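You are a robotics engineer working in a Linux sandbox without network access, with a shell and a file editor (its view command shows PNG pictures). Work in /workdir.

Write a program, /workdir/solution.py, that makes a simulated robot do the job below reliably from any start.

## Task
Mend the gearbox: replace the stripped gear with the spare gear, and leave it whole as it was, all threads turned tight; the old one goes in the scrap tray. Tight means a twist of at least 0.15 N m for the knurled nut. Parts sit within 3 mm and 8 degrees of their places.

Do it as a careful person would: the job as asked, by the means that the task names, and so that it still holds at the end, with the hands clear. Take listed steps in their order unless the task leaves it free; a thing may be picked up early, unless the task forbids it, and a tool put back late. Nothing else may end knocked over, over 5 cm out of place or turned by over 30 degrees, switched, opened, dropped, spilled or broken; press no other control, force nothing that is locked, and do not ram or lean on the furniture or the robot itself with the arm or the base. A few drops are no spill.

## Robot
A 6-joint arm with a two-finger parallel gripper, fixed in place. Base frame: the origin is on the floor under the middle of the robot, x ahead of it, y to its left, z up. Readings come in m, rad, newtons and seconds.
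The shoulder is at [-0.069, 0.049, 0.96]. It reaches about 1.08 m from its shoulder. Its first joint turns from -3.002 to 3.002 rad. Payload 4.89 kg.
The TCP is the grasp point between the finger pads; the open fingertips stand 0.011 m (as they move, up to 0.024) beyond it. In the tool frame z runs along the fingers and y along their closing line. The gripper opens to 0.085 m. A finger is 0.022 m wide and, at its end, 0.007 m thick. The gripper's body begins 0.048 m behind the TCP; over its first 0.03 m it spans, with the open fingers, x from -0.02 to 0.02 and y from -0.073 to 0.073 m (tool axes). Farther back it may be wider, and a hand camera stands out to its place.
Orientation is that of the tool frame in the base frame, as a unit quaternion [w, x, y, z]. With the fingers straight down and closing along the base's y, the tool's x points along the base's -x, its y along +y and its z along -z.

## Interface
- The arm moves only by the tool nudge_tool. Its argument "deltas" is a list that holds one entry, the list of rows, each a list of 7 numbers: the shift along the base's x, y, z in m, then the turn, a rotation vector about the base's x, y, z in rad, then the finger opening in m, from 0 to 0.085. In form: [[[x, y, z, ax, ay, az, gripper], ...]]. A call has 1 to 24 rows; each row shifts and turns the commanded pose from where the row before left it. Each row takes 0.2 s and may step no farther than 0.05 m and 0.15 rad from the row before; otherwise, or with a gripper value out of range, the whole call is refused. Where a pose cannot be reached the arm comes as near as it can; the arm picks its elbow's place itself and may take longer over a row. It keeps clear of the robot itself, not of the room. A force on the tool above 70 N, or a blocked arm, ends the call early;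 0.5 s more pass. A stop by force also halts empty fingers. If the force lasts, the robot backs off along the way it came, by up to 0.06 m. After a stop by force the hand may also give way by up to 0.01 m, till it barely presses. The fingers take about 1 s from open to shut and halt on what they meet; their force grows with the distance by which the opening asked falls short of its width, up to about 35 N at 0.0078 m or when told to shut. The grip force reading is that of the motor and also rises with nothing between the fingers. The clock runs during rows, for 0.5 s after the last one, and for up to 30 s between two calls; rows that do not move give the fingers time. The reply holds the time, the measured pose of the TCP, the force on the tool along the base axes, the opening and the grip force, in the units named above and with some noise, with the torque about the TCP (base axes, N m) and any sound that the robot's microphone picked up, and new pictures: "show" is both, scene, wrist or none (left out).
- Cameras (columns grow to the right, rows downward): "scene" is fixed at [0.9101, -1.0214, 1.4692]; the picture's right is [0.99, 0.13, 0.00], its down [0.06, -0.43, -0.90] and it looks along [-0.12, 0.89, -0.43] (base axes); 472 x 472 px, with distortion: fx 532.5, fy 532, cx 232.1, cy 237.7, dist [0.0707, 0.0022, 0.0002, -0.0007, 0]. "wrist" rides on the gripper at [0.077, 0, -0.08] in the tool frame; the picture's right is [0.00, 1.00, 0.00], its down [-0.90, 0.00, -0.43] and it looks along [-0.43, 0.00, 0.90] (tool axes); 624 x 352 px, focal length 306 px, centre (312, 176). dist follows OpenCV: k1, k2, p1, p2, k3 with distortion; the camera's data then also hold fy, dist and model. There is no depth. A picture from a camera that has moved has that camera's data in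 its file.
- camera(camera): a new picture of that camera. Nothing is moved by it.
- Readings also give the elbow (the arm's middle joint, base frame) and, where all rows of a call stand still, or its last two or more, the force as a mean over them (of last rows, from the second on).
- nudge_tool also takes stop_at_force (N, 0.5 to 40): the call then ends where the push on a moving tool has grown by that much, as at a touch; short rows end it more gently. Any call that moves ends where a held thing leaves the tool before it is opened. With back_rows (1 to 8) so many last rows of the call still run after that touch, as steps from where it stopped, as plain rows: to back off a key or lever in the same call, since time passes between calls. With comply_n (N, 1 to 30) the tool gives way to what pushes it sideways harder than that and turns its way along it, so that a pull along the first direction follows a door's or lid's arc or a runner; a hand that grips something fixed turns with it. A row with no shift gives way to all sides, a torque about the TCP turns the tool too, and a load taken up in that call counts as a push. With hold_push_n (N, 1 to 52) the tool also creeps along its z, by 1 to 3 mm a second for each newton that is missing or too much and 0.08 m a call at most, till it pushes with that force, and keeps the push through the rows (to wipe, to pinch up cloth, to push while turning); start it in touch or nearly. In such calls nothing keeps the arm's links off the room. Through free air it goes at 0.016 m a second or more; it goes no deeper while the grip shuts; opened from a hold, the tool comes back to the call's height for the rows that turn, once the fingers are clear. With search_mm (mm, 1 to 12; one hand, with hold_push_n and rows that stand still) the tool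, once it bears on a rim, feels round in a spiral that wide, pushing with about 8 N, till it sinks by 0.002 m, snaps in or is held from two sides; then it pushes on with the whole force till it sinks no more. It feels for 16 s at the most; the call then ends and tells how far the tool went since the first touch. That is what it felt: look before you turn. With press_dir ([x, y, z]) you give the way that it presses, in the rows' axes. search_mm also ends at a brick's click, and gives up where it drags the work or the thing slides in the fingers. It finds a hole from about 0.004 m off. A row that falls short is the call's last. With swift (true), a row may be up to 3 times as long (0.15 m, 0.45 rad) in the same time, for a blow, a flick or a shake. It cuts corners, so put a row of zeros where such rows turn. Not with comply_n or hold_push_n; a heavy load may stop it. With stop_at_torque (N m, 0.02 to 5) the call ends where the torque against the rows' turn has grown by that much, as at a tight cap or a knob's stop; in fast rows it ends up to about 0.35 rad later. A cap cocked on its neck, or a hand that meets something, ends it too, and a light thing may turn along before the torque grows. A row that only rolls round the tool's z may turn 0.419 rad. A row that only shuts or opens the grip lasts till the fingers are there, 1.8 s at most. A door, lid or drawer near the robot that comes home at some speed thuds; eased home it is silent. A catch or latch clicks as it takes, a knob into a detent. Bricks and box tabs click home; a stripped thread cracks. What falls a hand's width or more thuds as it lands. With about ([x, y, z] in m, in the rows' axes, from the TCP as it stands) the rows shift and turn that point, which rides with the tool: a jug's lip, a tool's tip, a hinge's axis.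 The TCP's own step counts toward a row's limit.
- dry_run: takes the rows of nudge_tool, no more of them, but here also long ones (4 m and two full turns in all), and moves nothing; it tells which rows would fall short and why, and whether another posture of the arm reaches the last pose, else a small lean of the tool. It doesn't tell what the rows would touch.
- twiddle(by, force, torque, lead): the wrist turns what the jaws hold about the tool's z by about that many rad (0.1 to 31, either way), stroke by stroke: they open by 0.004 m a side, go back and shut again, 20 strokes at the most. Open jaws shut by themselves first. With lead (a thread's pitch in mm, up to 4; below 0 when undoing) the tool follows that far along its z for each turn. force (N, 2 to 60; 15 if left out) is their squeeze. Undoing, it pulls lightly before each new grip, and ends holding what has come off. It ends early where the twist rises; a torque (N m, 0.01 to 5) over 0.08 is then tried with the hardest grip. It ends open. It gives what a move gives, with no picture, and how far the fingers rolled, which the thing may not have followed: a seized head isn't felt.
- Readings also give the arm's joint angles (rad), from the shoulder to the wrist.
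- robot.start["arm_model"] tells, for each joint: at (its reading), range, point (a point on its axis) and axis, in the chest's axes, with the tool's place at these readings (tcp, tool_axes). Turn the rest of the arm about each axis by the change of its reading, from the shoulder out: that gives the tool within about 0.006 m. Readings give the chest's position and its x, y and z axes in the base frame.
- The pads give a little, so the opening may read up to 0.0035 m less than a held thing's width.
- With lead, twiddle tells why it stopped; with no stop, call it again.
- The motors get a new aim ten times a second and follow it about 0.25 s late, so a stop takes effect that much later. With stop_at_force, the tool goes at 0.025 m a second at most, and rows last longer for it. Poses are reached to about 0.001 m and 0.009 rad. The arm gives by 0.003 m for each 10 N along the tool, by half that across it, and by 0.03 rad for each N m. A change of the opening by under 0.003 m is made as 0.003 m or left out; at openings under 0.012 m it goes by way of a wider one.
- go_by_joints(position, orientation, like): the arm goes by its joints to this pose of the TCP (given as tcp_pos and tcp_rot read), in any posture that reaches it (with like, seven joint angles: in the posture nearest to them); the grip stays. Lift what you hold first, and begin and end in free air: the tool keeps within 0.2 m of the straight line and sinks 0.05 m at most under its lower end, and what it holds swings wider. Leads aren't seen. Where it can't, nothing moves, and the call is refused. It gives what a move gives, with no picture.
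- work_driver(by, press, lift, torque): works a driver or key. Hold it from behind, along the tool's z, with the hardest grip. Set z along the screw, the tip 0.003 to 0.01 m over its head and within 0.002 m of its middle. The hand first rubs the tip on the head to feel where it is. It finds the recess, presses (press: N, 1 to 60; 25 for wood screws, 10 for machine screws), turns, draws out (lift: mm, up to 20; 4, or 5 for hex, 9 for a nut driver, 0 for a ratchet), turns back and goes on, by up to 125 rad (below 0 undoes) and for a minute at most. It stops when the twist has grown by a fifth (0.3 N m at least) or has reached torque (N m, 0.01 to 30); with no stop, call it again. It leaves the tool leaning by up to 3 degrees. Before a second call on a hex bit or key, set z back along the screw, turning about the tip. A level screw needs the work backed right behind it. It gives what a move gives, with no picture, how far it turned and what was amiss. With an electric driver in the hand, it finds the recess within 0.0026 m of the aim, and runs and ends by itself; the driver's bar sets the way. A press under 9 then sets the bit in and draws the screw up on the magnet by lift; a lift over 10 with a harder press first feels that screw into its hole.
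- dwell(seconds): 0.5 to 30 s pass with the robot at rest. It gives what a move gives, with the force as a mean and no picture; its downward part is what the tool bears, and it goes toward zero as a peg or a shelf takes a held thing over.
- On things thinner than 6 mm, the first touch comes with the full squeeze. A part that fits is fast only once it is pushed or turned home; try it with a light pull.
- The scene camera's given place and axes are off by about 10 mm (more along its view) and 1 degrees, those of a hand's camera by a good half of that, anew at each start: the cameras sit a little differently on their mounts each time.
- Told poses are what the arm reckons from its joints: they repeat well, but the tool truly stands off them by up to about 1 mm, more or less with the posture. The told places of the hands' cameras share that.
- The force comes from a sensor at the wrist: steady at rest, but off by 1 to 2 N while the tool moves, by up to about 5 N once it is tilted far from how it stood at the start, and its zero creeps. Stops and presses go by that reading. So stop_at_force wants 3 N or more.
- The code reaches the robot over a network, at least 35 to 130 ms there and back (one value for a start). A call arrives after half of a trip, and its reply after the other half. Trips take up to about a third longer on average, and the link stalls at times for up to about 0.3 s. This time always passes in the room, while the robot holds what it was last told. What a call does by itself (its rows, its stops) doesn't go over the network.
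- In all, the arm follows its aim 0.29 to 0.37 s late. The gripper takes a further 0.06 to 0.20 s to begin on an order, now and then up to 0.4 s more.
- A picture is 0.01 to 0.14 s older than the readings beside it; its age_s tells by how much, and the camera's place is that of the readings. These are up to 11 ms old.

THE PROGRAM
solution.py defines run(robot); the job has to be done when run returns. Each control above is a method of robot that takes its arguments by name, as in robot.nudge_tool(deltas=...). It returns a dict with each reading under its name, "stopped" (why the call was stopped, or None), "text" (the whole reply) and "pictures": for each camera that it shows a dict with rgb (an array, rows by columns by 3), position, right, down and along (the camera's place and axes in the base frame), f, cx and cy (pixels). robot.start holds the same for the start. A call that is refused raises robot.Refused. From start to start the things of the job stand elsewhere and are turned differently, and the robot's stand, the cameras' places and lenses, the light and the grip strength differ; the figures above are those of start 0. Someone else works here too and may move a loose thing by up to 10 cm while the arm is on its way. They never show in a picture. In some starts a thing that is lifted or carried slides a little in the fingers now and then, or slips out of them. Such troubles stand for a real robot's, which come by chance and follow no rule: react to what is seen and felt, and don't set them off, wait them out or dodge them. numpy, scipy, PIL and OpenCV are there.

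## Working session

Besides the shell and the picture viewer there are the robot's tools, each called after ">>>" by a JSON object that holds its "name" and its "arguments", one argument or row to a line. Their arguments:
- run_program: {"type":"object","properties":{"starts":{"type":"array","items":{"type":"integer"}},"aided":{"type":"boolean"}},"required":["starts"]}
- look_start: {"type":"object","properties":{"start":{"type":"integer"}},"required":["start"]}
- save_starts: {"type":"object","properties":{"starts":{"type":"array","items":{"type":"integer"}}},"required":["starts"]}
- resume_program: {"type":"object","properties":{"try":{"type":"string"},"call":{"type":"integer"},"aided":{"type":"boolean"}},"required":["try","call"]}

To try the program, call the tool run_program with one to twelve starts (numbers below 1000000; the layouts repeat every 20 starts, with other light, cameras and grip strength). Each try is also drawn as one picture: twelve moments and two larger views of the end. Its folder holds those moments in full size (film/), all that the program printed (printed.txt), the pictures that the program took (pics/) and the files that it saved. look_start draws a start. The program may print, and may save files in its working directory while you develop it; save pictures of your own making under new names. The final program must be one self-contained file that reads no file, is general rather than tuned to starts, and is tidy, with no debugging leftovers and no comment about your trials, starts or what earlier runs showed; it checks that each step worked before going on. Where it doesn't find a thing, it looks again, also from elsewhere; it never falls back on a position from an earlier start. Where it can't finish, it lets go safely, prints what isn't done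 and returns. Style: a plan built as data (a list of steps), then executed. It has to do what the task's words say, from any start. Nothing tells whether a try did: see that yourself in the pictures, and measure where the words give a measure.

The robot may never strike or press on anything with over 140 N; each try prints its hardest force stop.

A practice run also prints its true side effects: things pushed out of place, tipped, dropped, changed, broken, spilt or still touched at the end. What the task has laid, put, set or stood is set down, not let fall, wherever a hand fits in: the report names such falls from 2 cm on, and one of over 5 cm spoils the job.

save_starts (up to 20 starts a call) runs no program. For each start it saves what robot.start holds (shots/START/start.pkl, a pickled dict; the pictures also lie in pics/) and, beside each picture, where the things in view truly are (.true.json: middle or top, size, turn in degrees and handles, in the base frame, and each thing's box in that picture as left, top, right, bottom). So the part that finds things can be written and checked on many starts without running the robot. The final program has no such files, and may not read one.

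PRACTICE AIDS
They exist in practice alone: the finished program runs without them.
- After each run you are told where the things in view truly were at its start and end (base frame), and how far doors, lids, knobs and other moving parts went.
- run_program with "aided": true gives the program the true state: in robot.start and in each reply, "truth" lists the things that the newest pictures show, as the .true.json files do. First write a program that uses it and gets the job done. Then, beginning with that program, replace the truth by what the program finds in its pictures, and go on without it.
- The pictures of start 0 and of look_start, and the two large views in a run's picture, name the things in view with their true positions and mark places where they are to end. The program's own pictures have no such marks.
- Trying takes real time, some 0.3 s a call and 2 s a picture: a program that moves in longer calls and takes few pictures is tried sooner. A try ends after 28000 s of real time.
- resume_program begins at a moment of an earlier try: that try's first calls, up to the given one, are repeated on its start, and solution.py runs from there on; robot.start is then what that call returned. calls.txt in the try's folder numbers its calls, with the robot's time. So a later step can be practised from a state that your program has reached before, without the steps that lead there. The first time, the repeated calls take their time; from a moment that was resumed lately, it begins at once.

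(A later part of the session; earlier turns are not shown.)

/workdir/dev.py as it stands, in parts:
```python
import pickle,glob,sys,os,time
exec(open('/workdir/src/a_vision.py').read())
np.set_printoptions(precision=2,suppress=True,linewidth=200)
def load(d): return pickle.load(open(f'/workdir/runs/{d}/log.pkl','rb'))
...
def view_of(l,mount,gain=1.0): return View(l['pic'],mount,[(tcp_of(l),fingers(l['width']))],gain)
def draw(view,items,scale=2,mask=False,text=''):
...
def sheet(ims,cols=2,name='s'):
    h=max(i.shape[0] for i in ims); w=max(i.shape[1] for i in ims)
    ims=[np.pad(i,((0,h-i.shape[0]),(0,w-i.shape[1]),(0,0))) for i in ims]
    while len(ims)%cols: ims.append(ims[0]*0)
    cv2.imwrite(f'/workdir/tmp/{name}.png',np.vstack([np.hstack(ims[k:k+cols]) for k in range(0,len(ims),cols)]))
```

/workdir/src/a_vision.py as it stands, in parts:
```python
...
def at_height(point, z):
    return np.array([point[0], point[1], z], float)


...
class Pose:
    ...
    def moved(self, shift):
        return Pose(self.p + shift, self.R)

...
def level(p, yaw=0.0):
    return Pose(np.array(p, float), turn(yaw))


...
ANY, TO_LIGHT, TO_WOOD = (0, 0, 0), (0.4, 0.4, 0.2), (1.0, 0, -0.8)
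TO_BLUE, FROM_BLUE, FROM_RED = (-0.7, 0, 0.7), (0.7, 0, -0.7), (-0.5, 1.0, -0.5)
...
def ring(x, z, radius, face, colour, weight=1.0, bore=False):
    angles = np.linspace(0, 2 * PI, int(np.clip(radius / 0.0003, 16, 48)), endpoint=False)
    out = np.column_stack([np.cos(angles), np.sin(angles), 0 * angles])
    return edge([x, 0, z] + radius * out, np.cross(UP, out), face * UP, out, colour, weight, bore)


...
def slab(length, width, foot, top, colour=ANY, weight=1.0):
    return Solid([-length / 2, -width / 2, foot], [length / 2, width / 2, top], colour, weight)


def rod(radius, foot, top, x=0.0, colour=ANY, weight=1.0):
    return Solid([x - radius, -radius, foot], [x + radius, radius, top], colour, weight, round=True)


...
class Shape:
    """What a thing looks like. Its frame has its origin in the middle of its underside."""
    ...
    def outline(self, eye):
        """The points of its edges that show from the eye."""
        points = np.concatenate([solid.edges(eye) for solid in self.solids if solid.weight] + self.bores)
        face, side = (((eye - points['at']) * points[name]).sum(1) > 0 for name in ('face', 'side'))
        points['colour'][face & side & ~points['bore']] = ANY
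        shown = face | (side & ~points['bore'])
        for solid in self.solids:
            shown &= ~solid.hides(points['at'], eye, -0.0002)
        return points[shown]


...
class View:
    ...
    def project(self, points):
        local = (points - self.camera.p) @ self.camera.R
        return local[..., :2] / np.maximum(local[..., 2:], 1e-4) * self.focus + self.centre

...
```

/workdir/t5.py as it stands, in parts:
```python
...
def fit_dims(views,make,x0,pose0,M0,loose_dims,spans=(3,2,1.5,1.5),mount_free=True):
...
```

View /workdir/tmp/s.png

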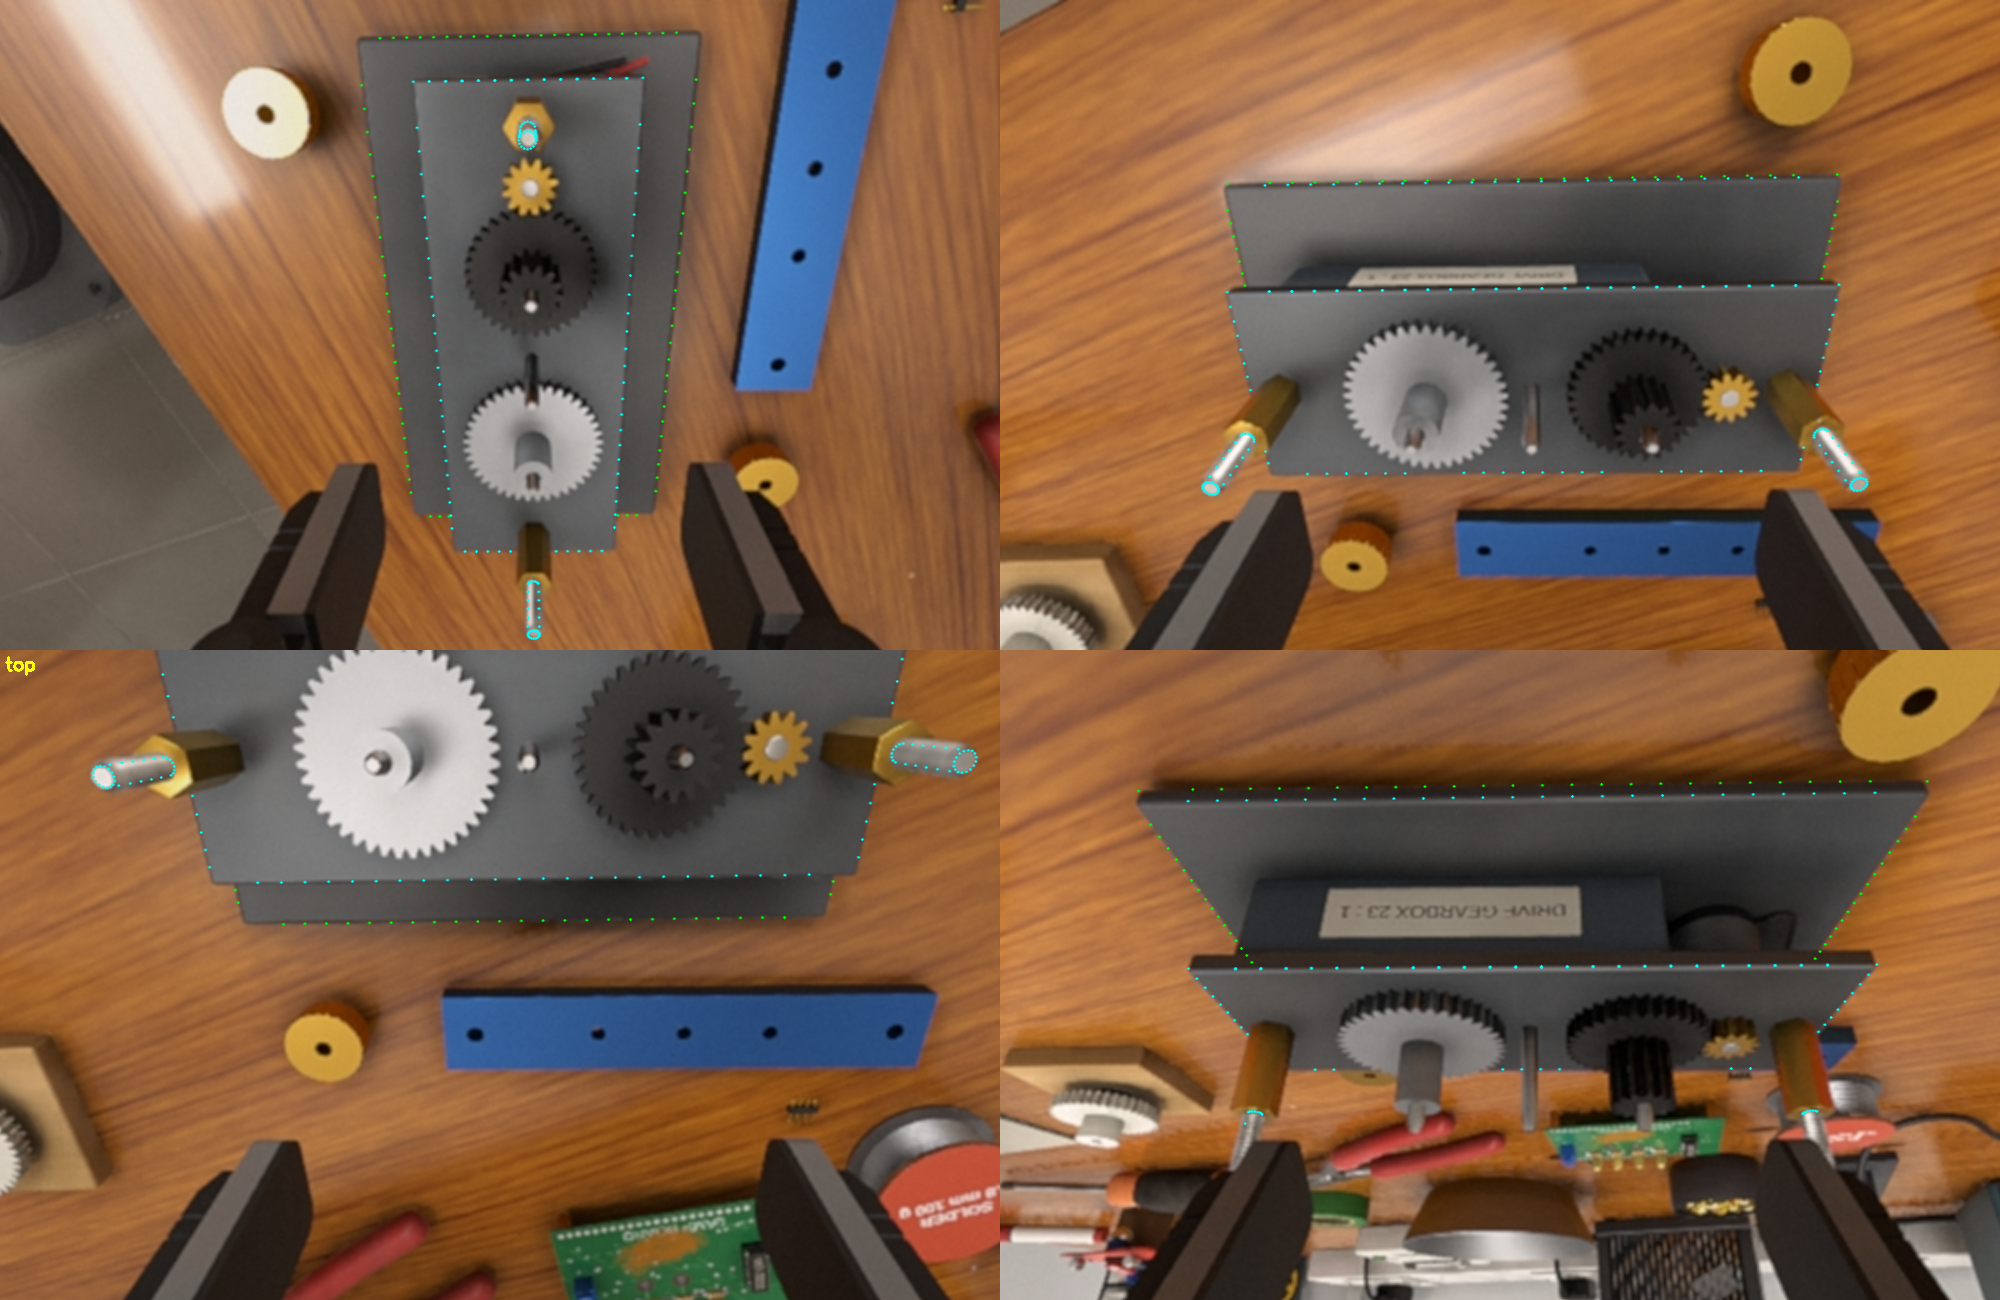

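```bash
cd /workdir && python - <<'EOF'
s=open('src/a_vision.py').read()
s=s.replace("""        points['colour'][face & side & ~points['bore']] = ANY
        shown = face | (side & ~points['bore'])
""","""        crease = face & side & points['colour'].any(1)
        shown = np.where(points['bore'], face, (face | side) & ~crease)
""")
open('src/a_vision.py','w').write(s)
EOF
cat > t7.py <<'EOF'
src=open('t5.py').read().split("if __name__")[0]; exec(src)
cal=pickle.load(open('tmp/cal008.pkl','rb'))
def plates(x,w=1): return [slab(x[0],x[1],x[2],x[3],TO_WOOD,w),slab(x[4],x[5],x[6],x[7],TO_WOOD,w)]
def inner(): return [slab(0.12,0.045,0.006,0.034,weight=0)]+[rod(0.005,0.038,0.061,s*0.066,weight=0) for s in (1,-1)]+[rod(0.0195,0.038,0.05,s*0.027,weight=0) for s in (1,0,-1)]
def top(x,w=1): return [slab(x[8],x[9],x[10],x[11],ANY,w)]+[rod(x[12],0.069,x[13],s*0.066,ANY,w) for s in (1,-1)]
def bores(x): return [ring(s*0.027,x[11],x[14],1,TO_BLUE,1,True) for s in (-1,0,1)]+[ring(s*0.066,x[13],x[15],1,TO_LIGHT,1,True) for s in (-1,1)]
def whole(x): return Shape(plates(x)+inner()+top(x),bores(x))
x0=[.1701,.0961,.004,.008,.1501,.0561,.034,.038,.1521,.0261,.061,.069,.01201,.084,.0021,.0022]
X=[]
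for d,(p,yaw,M) in cal.items():
    L=load(d[5:]); V=[view_of(l,M) for l in L[2:8]]
    lo=[.001]*16; lo[11]=1e-6
    x,G,M=fit_dims(V,whole,x0,level(p,yaw),M,lo,spans=(3,2,1.5)); X.append(x)
print(np.mean(X,0)*1000,'\n',np.std(X,0)*1000)
EOF
python t7.py | cut -c1-250
```

```text
dims [169.39  95.58   4.99   7.74 149.34  55.1   32.84  38.04 151.92  26.11  61.29  69.    11.85  84.16   2.03   2.58] pose [773.86 431.89 748.79] -65.66610986791525 M [-2.06  1.1  -1.19 -2.83  5.36 -5.36] med 0.18245417299580424
dims [169.76  95.74   4.71   7.16 149.62  55.7   33.13  37.62 151.83  26.03  61.    69.    11.83  83.98   2.26   2.62] pose [634.41 549.97 748.99] -60.5458558075964 M [  1.53   0.58  -1.62  -3.52 -13.26   4.65] med 0.19910324398580048
dims [169.62  95.54   4.09   7.75 149.99  55.03  32.96  37.64 152.02  26.1   61.19  69.    11.92  84.38   1.87   2.43] pose [725.44 414.02 749.43] -20.589085481887256 M [-1.79  3.69 -2.91 -4.34 10.85 -8.81] med 0.22698978666289205
dims [170.03  95.84   4.79   6.82 149.69  55.58  33.54  37.52 151.7   25.97  61.    69.    11.85  84.05   1.94   2.56] pose [657.66 555.14 748.16] -67.41653178145275 M [ -1.37  -7.1   -8.45  -7.42   3.87 -10.33] med 0.21278328701482915
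dims [169.88  95.86   5.04   7.11 149.76  55.57  32.86  37.55 151.95  26.06  61.    69.    11.82  84.09   2.23   2.61] pose [683.83 328.03 749.63] -91.0161346399916 M [ 2.54 -0.17 -2.55  7.23 -5.42  3.61] med 0.197772079712275
dims [170.39  96.06   4.     6.71 149.28  55.49  32.22  38.19 152.    26.04  61.    69.    11.85  84.21   2.03   2.6 ] pose [666.73 337.76 750.  ] -57.68775378501791 M [ -4.03  -2.48 -11.65  -3.06   3.79   0.77] med 0.20062623973836
dims [169.35  95.43   3.91   7.86 149.74  55.66  33.15  37.82 151.71  26.09  61.13  69.    11.85  84.18   1.96   2.56] pose [698.01 351.24 749.3 ] -28.844163604644486 M [ -1.52   1.31  -8.96  -5.21   4.33 -11.52] med 0.2309259236180808
dims [170.26  95.99   4.52   6.81 150.26  55.7   33.28  37.24 152.17  26.01  61.    69.    11.87  84.26   1.92   2.52] pose [728.19 387.7  749.44] -15.524639812101556 M [-3.45  3.57 -3.85  6.03 -7.92 -1.83] med 0.176705491907777
dims [169.91  95.81   4.8    7.09 149.43  56.01  33.92  37.87 151.93  26.04  61.    69.    11.83  84.07   2.15   2.63] pose [755.4  495.47 750.81] -45.32637830970116 M [-4.34  0.61  7.69 -1.15 -0.02 -0.53] med 0.20251605542126314
dims [169.78  95.9    6.56   6.92 149.03  55.61  33.46  38.09 151.61  26.03  61.    69.    11.84  84.     2.03   2.58] pose [622.53 368.37 748.61] -36.34931322680006 M [ 2.77 -3.75 15.89  1.86 -1.04  6.36] med 0.19912907355385268
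dims [169.66  95.68   4.79   7.31 150.02  55.55  33.24  37.25 151.89  26.04  61.15  69.    11.83  84.08   2.13   2.62] pose [726.47 576.89 748.19] -26.546096391524426 M [-0.61  1.56 -2.65 -6.04  3.48  0.83] med 0.17434350842722168
dims [170.3   95.99   4.27   6.78 150.93  55.98  33.93  36.54 152.15  26.03  61.    69.    11.84  84.15   2.1    2.6 ] pose [650.67 519.56 749.72] 3.824480077291057 M [-0.99  5.23 -7.51  4.13 -5.27  0.91] med 0.18466305237492578
[169.86  95.79   4.71   7.17 149.76  55.58  33.21  37.61 151.91  26.05  61.06  69.    11.85  84.13   2.05   2.58] 
 [0.32 0.19 0.67 0.39 0.49 0.28 0.46 0.44 0.16 0.04 0.1  0.   0.02 0.11 0.12 0.05]
```

```bash
cd /workdir && cat > t8.py <<'EOF'
src=open('t5.py').read().split("if __name__")[0]; exec(src)
cal=pickle.load(open('tmp/cal008.pkl','rb'))
def gear(x): return Shape([rod(x[0],x[1],x[2],weight=0.5),rod(x[3],x[2],x[4]),rod(0.0075,0,x[1],weight=0.5)],[ring(0,x[4],x[5],1,TO_LIGHT,1,True)])
x0=[.019,.006,.0125,.008,.022,.002]
ims=[]
def crop(im,v,p,s,h=60):
    c=((v.project(p)+0.5)*s).astype(int); im=np.pad(im,((h*s,h*s),(h*s,h*s),(0,0))); return im[c[1]:c[1]+2*h*s,c[0]:c[0]+2*h*s]
for d,(p,yaw,M) in list(cal.items())[:12]:
    L=load(d[5:]); v=view_of(L[8],M); c=np.array([o for o in L[8]['truth'] if o['name']=='spare gear'][0]['centre']); c[2]=p[2]+0.01
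    G=level(c); x,a,b=fit([v],gear(x0),lambda x:G.moved([*x,0]),[.003,.003]); G=G.moved([*x,0]); print(d,x*1000,a,b)
    ims.append(crop(draw(v,[],4),v,G.p+UP*0.012,4,45))
p,yaw,M=pickle.load(open('tmp/cal0b.pkl','rb'))
for i in (20,21,23):
    v=view_of(L0:=load('009_start0')[i],M); G=level(at_height(L0['pos'],p[2]+0.01)) if i<22 else level(np.array(L0['pos'])-UP*(0.7989-p[2]-0.01))
    x,a,b=fit([v],gear(x0),lambda x:G.moved([*x,0]),[.003,.003]); G=G.moved([*x,0]); print(x*1000,a,b)
    ims.append(crop(draw(v,[(gear(x0),G)],3),v,G.p+UP*0.012,3,60))
sheet(ims,5)
EOF
python t8.py | cut -c1-250
```

```text
runs/008_start22 [ 0.62 -0.15] 0.7734375 1.0
runs/008_start23 [ 0.81 -0.83] 0.8682170542635659 1.0
runs/008_start24 [-0.13 -0.  ] 0.6535433070866141 1.0
runs/008_start25 [0.18 0.86] 0.84375 1.0
runs/008_start26 [-0.79  0.78] 0.828125 1.0
runs/008_start27 [-0.45 -0.26] 0.859375 1.0
runs/008_start28 [-0.78  0.1 ] 0.859375 1.0
runs/008_start29 [-0.48 -0.01] 0.7874015748031497 1.0
runs/008_start31 [-0.62  0.2 ] 0.8372093023255814 1.0
runs/008_start33 [ 0.44 -1.14] 0.8346456692913385 1.0
runs/008_start35 [1.13 0.39] 0.8203125 1.0
runs/008_start39 [-1.81 -0.64] 0.8203125 1.0
[-0.42 -1.54] 0.5918367346938775 1.0
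[-0.24 -1.41] 0.5487804878048781 1.0
[-0.23 -1.09] 0.6144578313253012 1.0
```

View /workdir/tmp/s.png

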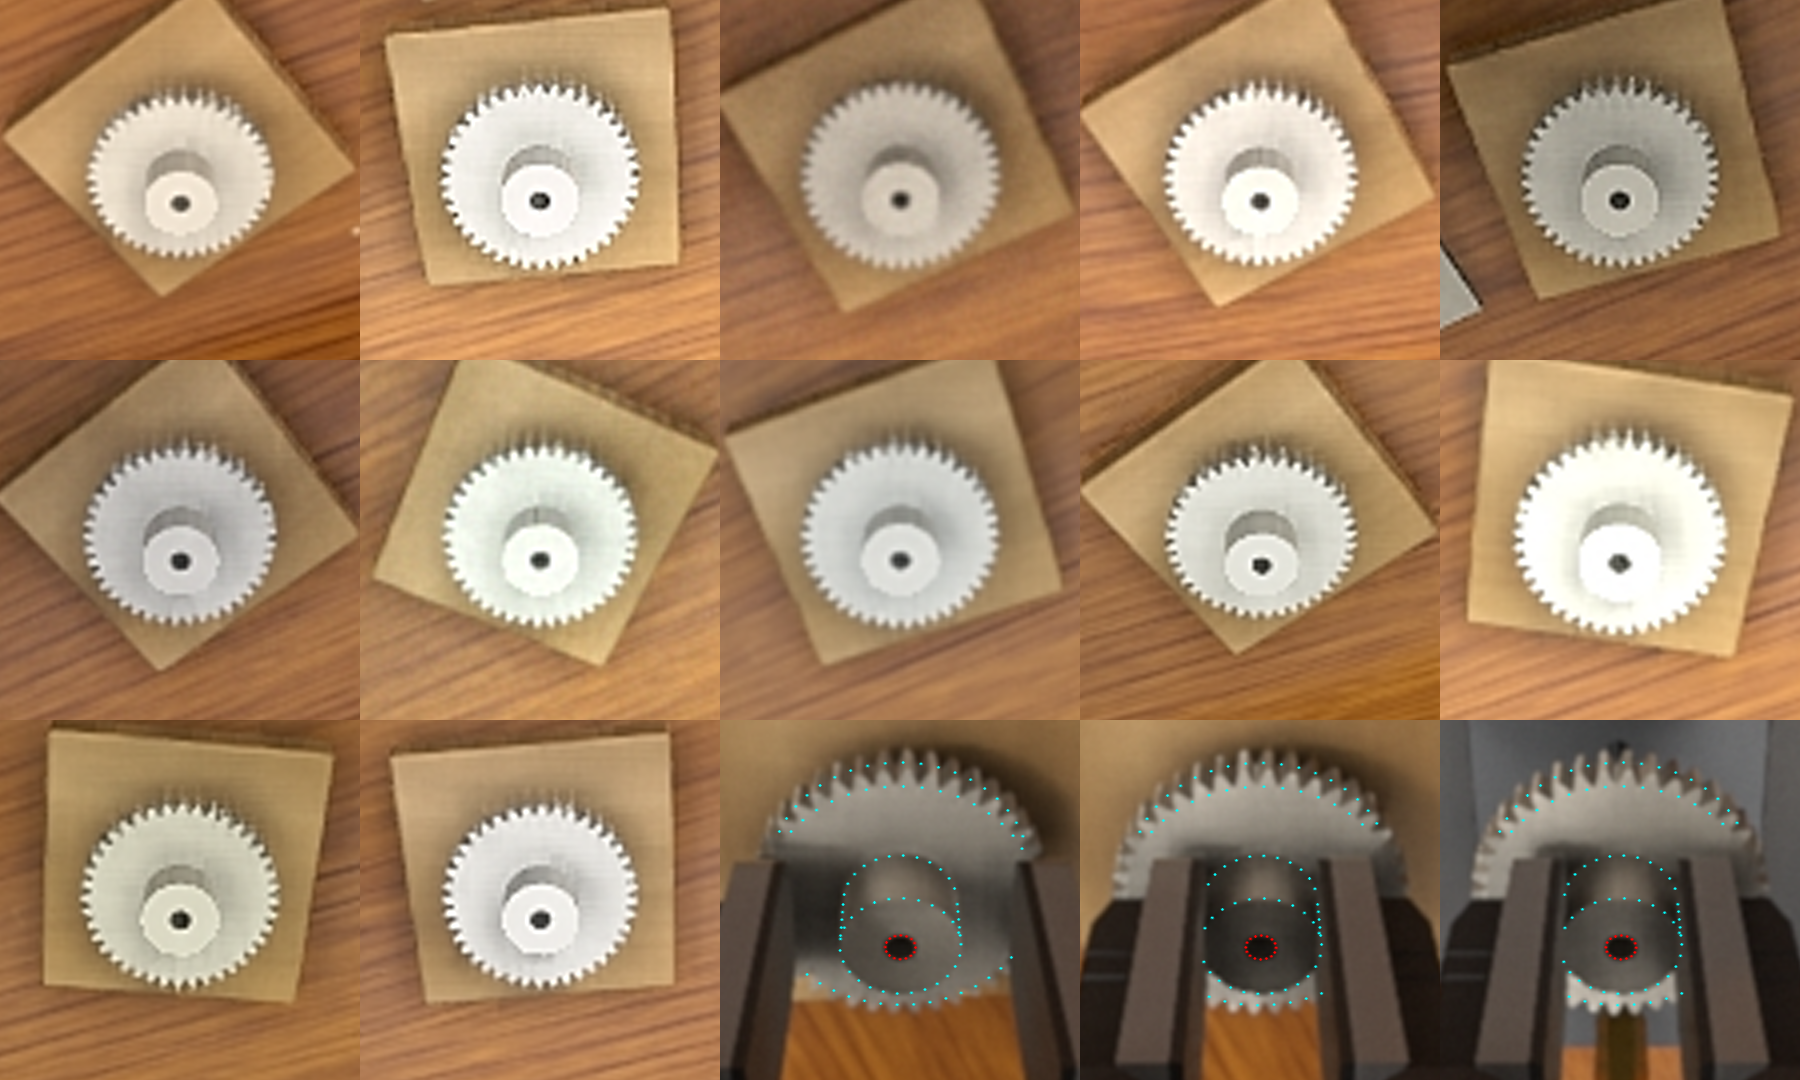

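```bash
cd /workdir && python - <<'EOF'
exec(open('dev.py').read())
import json
ims=[]
for s in (6,3,13,4):
    st=pickle.load(open(f'shots/{s}/start.pkl','rb')); im=st['pictures']['scene']['rgb'][:,:,::-1]
    ims.append(cv2.resize(im,None,fx=1.6,fy=1.6,interpolation=cv2.INTER_CUBIC))
L=load('008_start26')
print(sorted({o['name'] for l in L for o in l['truth']}))
for i in (0,1,8): ims.append(draw(view_of(L[i],np.zeros(6)),[],1.21))
L=load('008_start23')
ims.append(draw(view_of(L[8],np.zeros(6)),[],1.21))
sheet(ims[:2],2,'s1'); sheet(ims[4:],2,'s2')
a=cv2.imread('tmp/s1.png'); b=cv2.imread('tmp/s2.png'); cv2.imwrite('tmp/s.png',np.vstack([a[:,:1510],b[:,:1510]]))
print(st['arm_model'])
EOF
```

```text
['black gear', 'blue wire offcut', 'board brush', 'cross screwdriver', 'gearbox', 'gearbox bridge', 'gearbox leaflet', 'insulating tape', 'knurled nut', 'lamp circuit board', 'metal gear', 'pin header offcut', 'pliers', 'red wire offcut', 'scrap', 'scrap tray', 'solder reel', 'soldering iron cord', 'spare gear', 'spares block', 'steel parts dish', 'stripped gear', 'white wire offcut', 'yellow wire offcut']
{'at': [0.47892, -0.00262, 0.0, 1.73782, 1.73556, 1.57062, 0.47979], 'range': [[-2.96706, 2.96706], [-1.65806, 1.95477], [0.0, 0.0], [0.03491, 2.86234], [-1.15192, 4.76475], [-2.96706, 2.96706], [-3.05433, 3.05433]], 'point': [[0.06, 0.0, 0.0], [-0.0036, 0.1225, 0.0], [-0.0036, 0.1225, 0.0], [0.0558, 0.0057, 0.425], [0.399, 0.1839, 0.3609], [0.3405, 0.2966, 0.3609], [0.4292, 0.3427, 0.2609]], 'axis': [[0.0, 0.0, 1.0], [-0.4609, 0.8875, 0.0], [0.0, 0.0, 0.0], [-0.4609, 0.8875, 0.0], [0.4609, -0.8875, 0.0], [-0.8875, -0.4609, -0.0003], [0.0002, 0.0003, -1.0]], 'slides': [False, False, False, False, False, False, False], 'tcp': [0.4293, 0.3428, 0.1189], 'tool_axes': [[-1.0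, 0.0007, -0.0002], [0.0007, 1.0, 0.0003], [0.0002, 0.0003, -1.0]]}
```

View /workdir/tmp/s.png

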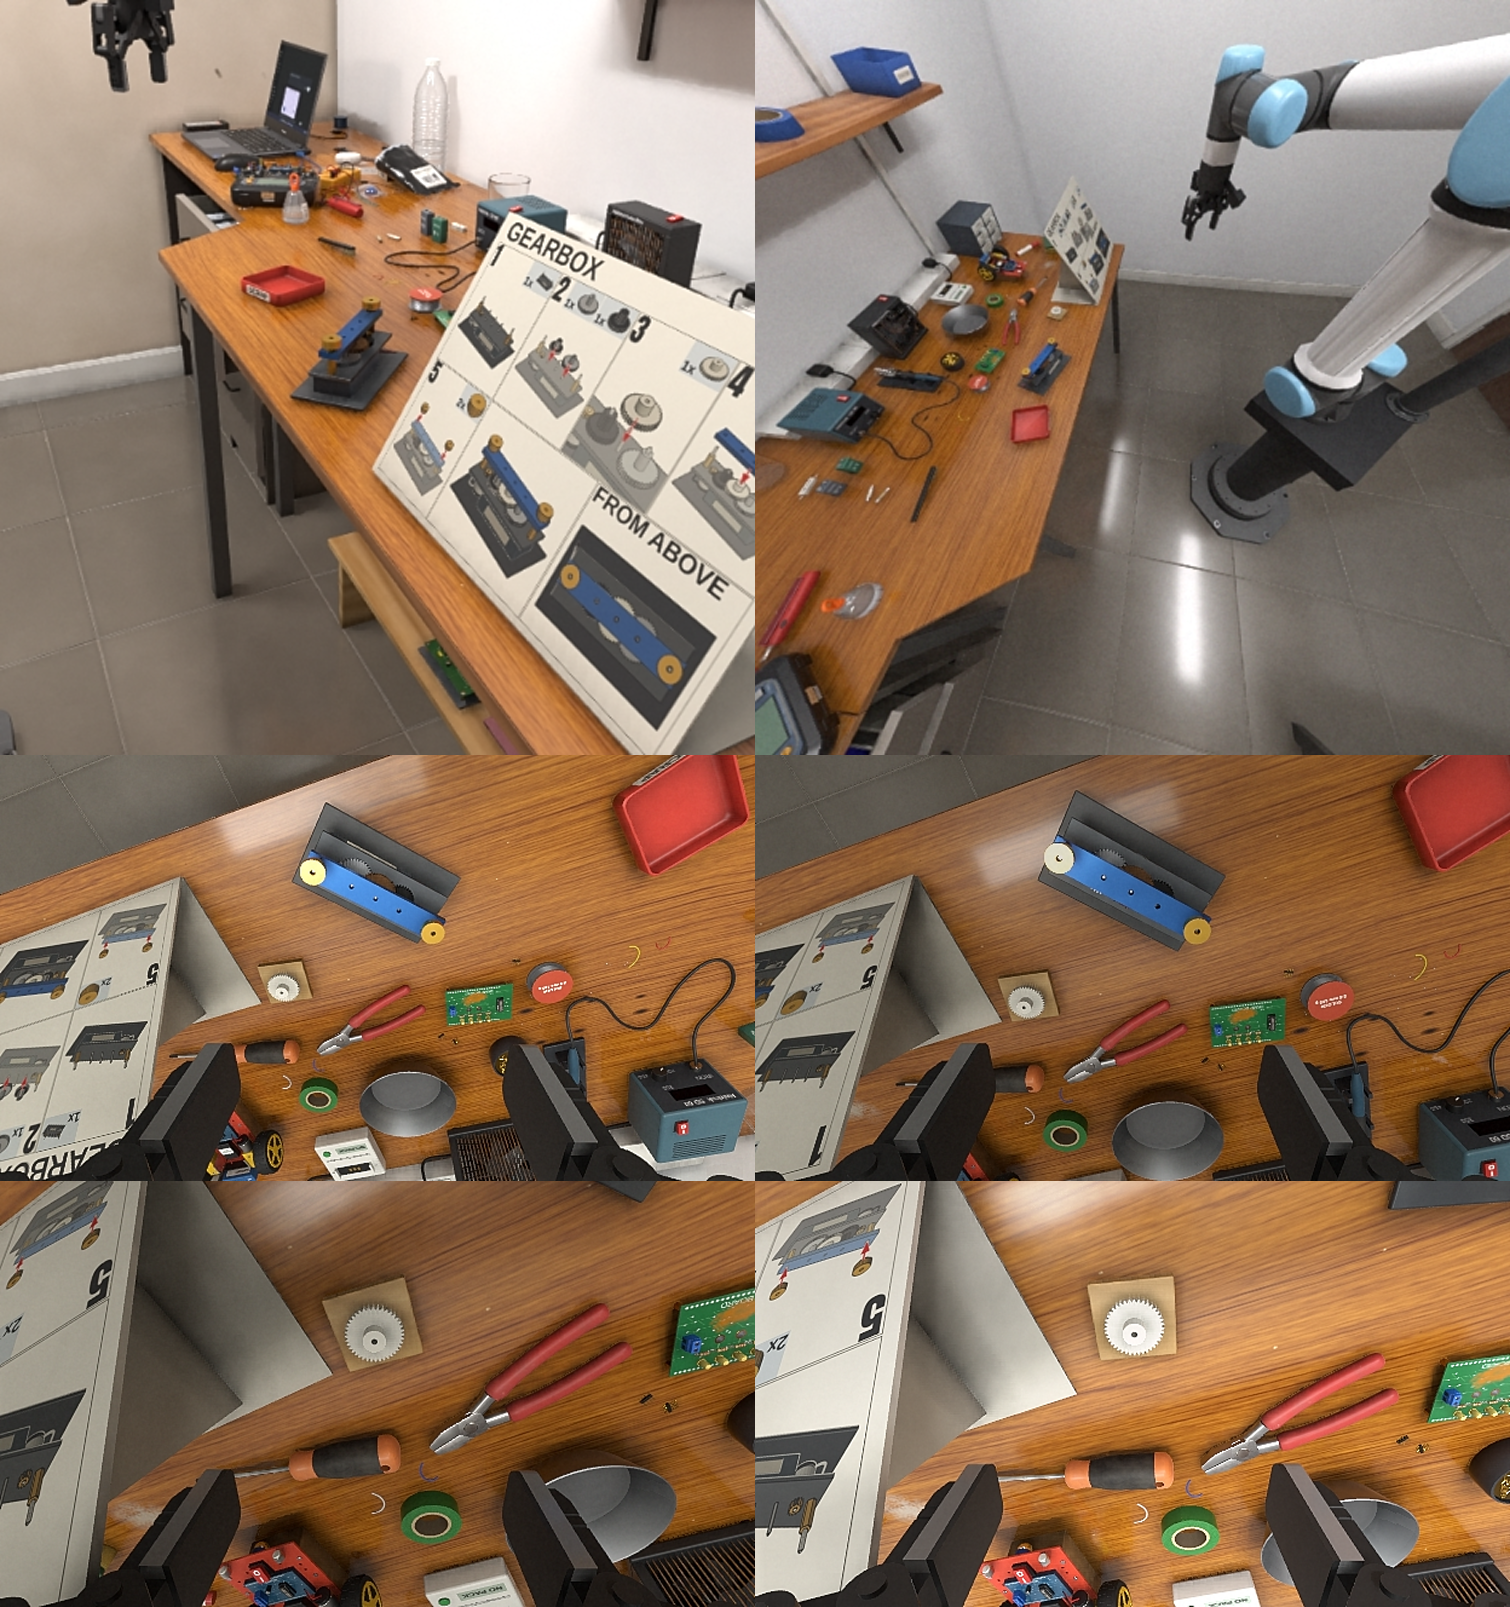

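```bash
cd /workdir && python - <<'EOF'
exec(open('dev.py').read())
import json
for s in range(20):
    T={}
    for f in glob.glob(f'shots/{s}/pics/*.true.json'):
        j=json.load(open(f)); j=j if isinstance(j,list) else j.get('things',j)
        for o in j: T[o['name']]=o
    for d in glob.glob('runs/008_*'):
        if int(d[-2:])%20==s:
            for l in load(d[5:]):
                for o in l['truth']: T[o['name']]=o
    lf=T.get('gearbox leaflet'); sp=T.get('spare gear')
    print(s,lf and (lf['centre'],lf['size'],lf['yaw']),sp and sp['centre'],T.get('gearbox',{}).get('centre'),T.get('gearbox',{}).get('yaw'),T.get('scrap',{}).get('top'))
EOF
```

```text
0 None [0.918, 0.318, 0.771] [0.732, 0.442, 0.789] -66.0 [0.642, 0.642, 0.754]
1 None [0.81, 0.48, 0.771] [0.621, 0.579, 0.789] -20.0 [0.501, 0.784, 0.754]
2 None [0.96, 0.377, 0.771] [0.774, 0.432, 0.789] -66.0 [0.636, 0.583, 0.754]
3 ([1.023, 0.162, 0.883], [0.42, 0.193, 0.265], -43.0) [0.852, 0.39, 0.771] [0.634, 0.55, 0.789] -60.0 [0.482, 0.669, 0.754]
4 ([1.028, 0.094, 0.883], [0.42, 0.193, 0.265], -41.0) [0.847, 0.327, 0.771] [0.725, 0.414, 0.789] -21.0 [0.556, 0.606, 0.754]
5 None [0.841, 0.5, 0.771] [0.658, 0.554, 0.789] -67.0 [0.583, 0.78, 0.754]
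6 ([1.005, 0.053, 0.883], [0.42, 0.193, 0.265], -43.0) [0.865, 0.285, 0.771] [0.685, 0.327, 0.789] -90.0 [0.473, 0.568, 0.754]
7 None [0.857, 0.248, 0.771] [0.667, 0.338, 0.789] -57.0 [0.557, 0.59, 0.754]
8 None [0.898, 0.27, 0.771] [0.699, 0.351, 0.789] -30.0 [0.528, 0.56, 0.754]
9 None [0.863, 0.276, 0.771] [0.728, 0.388, 0.789] -16.0 [0.618, 0.578, 0.754]
10 None [0.81, 0.434, 0.771] [0.632, 0.521, 0.789] -70.0 [0.507, 0.692, 0.754]
11 ([1.149, 0.173, 0.883], [0.42, 0.193, 0.265], -45.0) [0.955, 0.412, 0.771] [0.756, 0.496, 0.789] -45.0 [0.604, 0.679, 0.754]
12 None [0.879, 0.285, 0.771] [0.692, 0.409, 0.789] -62.0 [0.595, 0.624, 0.754]
13 ([0.966, 0.055, 0.883], [0.42, 0.193, 0.265], -45.0) [0.77, 0.299, 0.771] [0.623, 0.37, 0.789] -36.0 [0.496, 0.574, 0.754]
14 None [0.96, 0.376, 0.771] [0.731, 0.471, 0.789] -44.0 [0.677, 0.697, 0.754]
15 None [0.882, 0.423, 0.771] [0.726, 0.577, 0.789] -26.0 [0.568, 0.705, 0.754]
16 None [0.881, 0.426, 0.771] [0.663, 0.581, 0.789] -98.0 [0.529, 0.736, 0.754]
17 None [0.836, 0.439, 0.771] [0.704, 0.59, 0.789] -39.0 [0.58, 0.729, 0.754]
18 None [0.867, 0.408, 0.771] [0.686, 0.456, 0.789] -55.0 [0.533, 0.642, 0.754]
19 ([0.984, 0.178, 0.883], [0.42, 0.193, 0.265], -45.0) [0.802, 0.401, 0.771] [0.652, 0.52, 0.789] 4.0 [0.497, 0.767, 0.754]
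```

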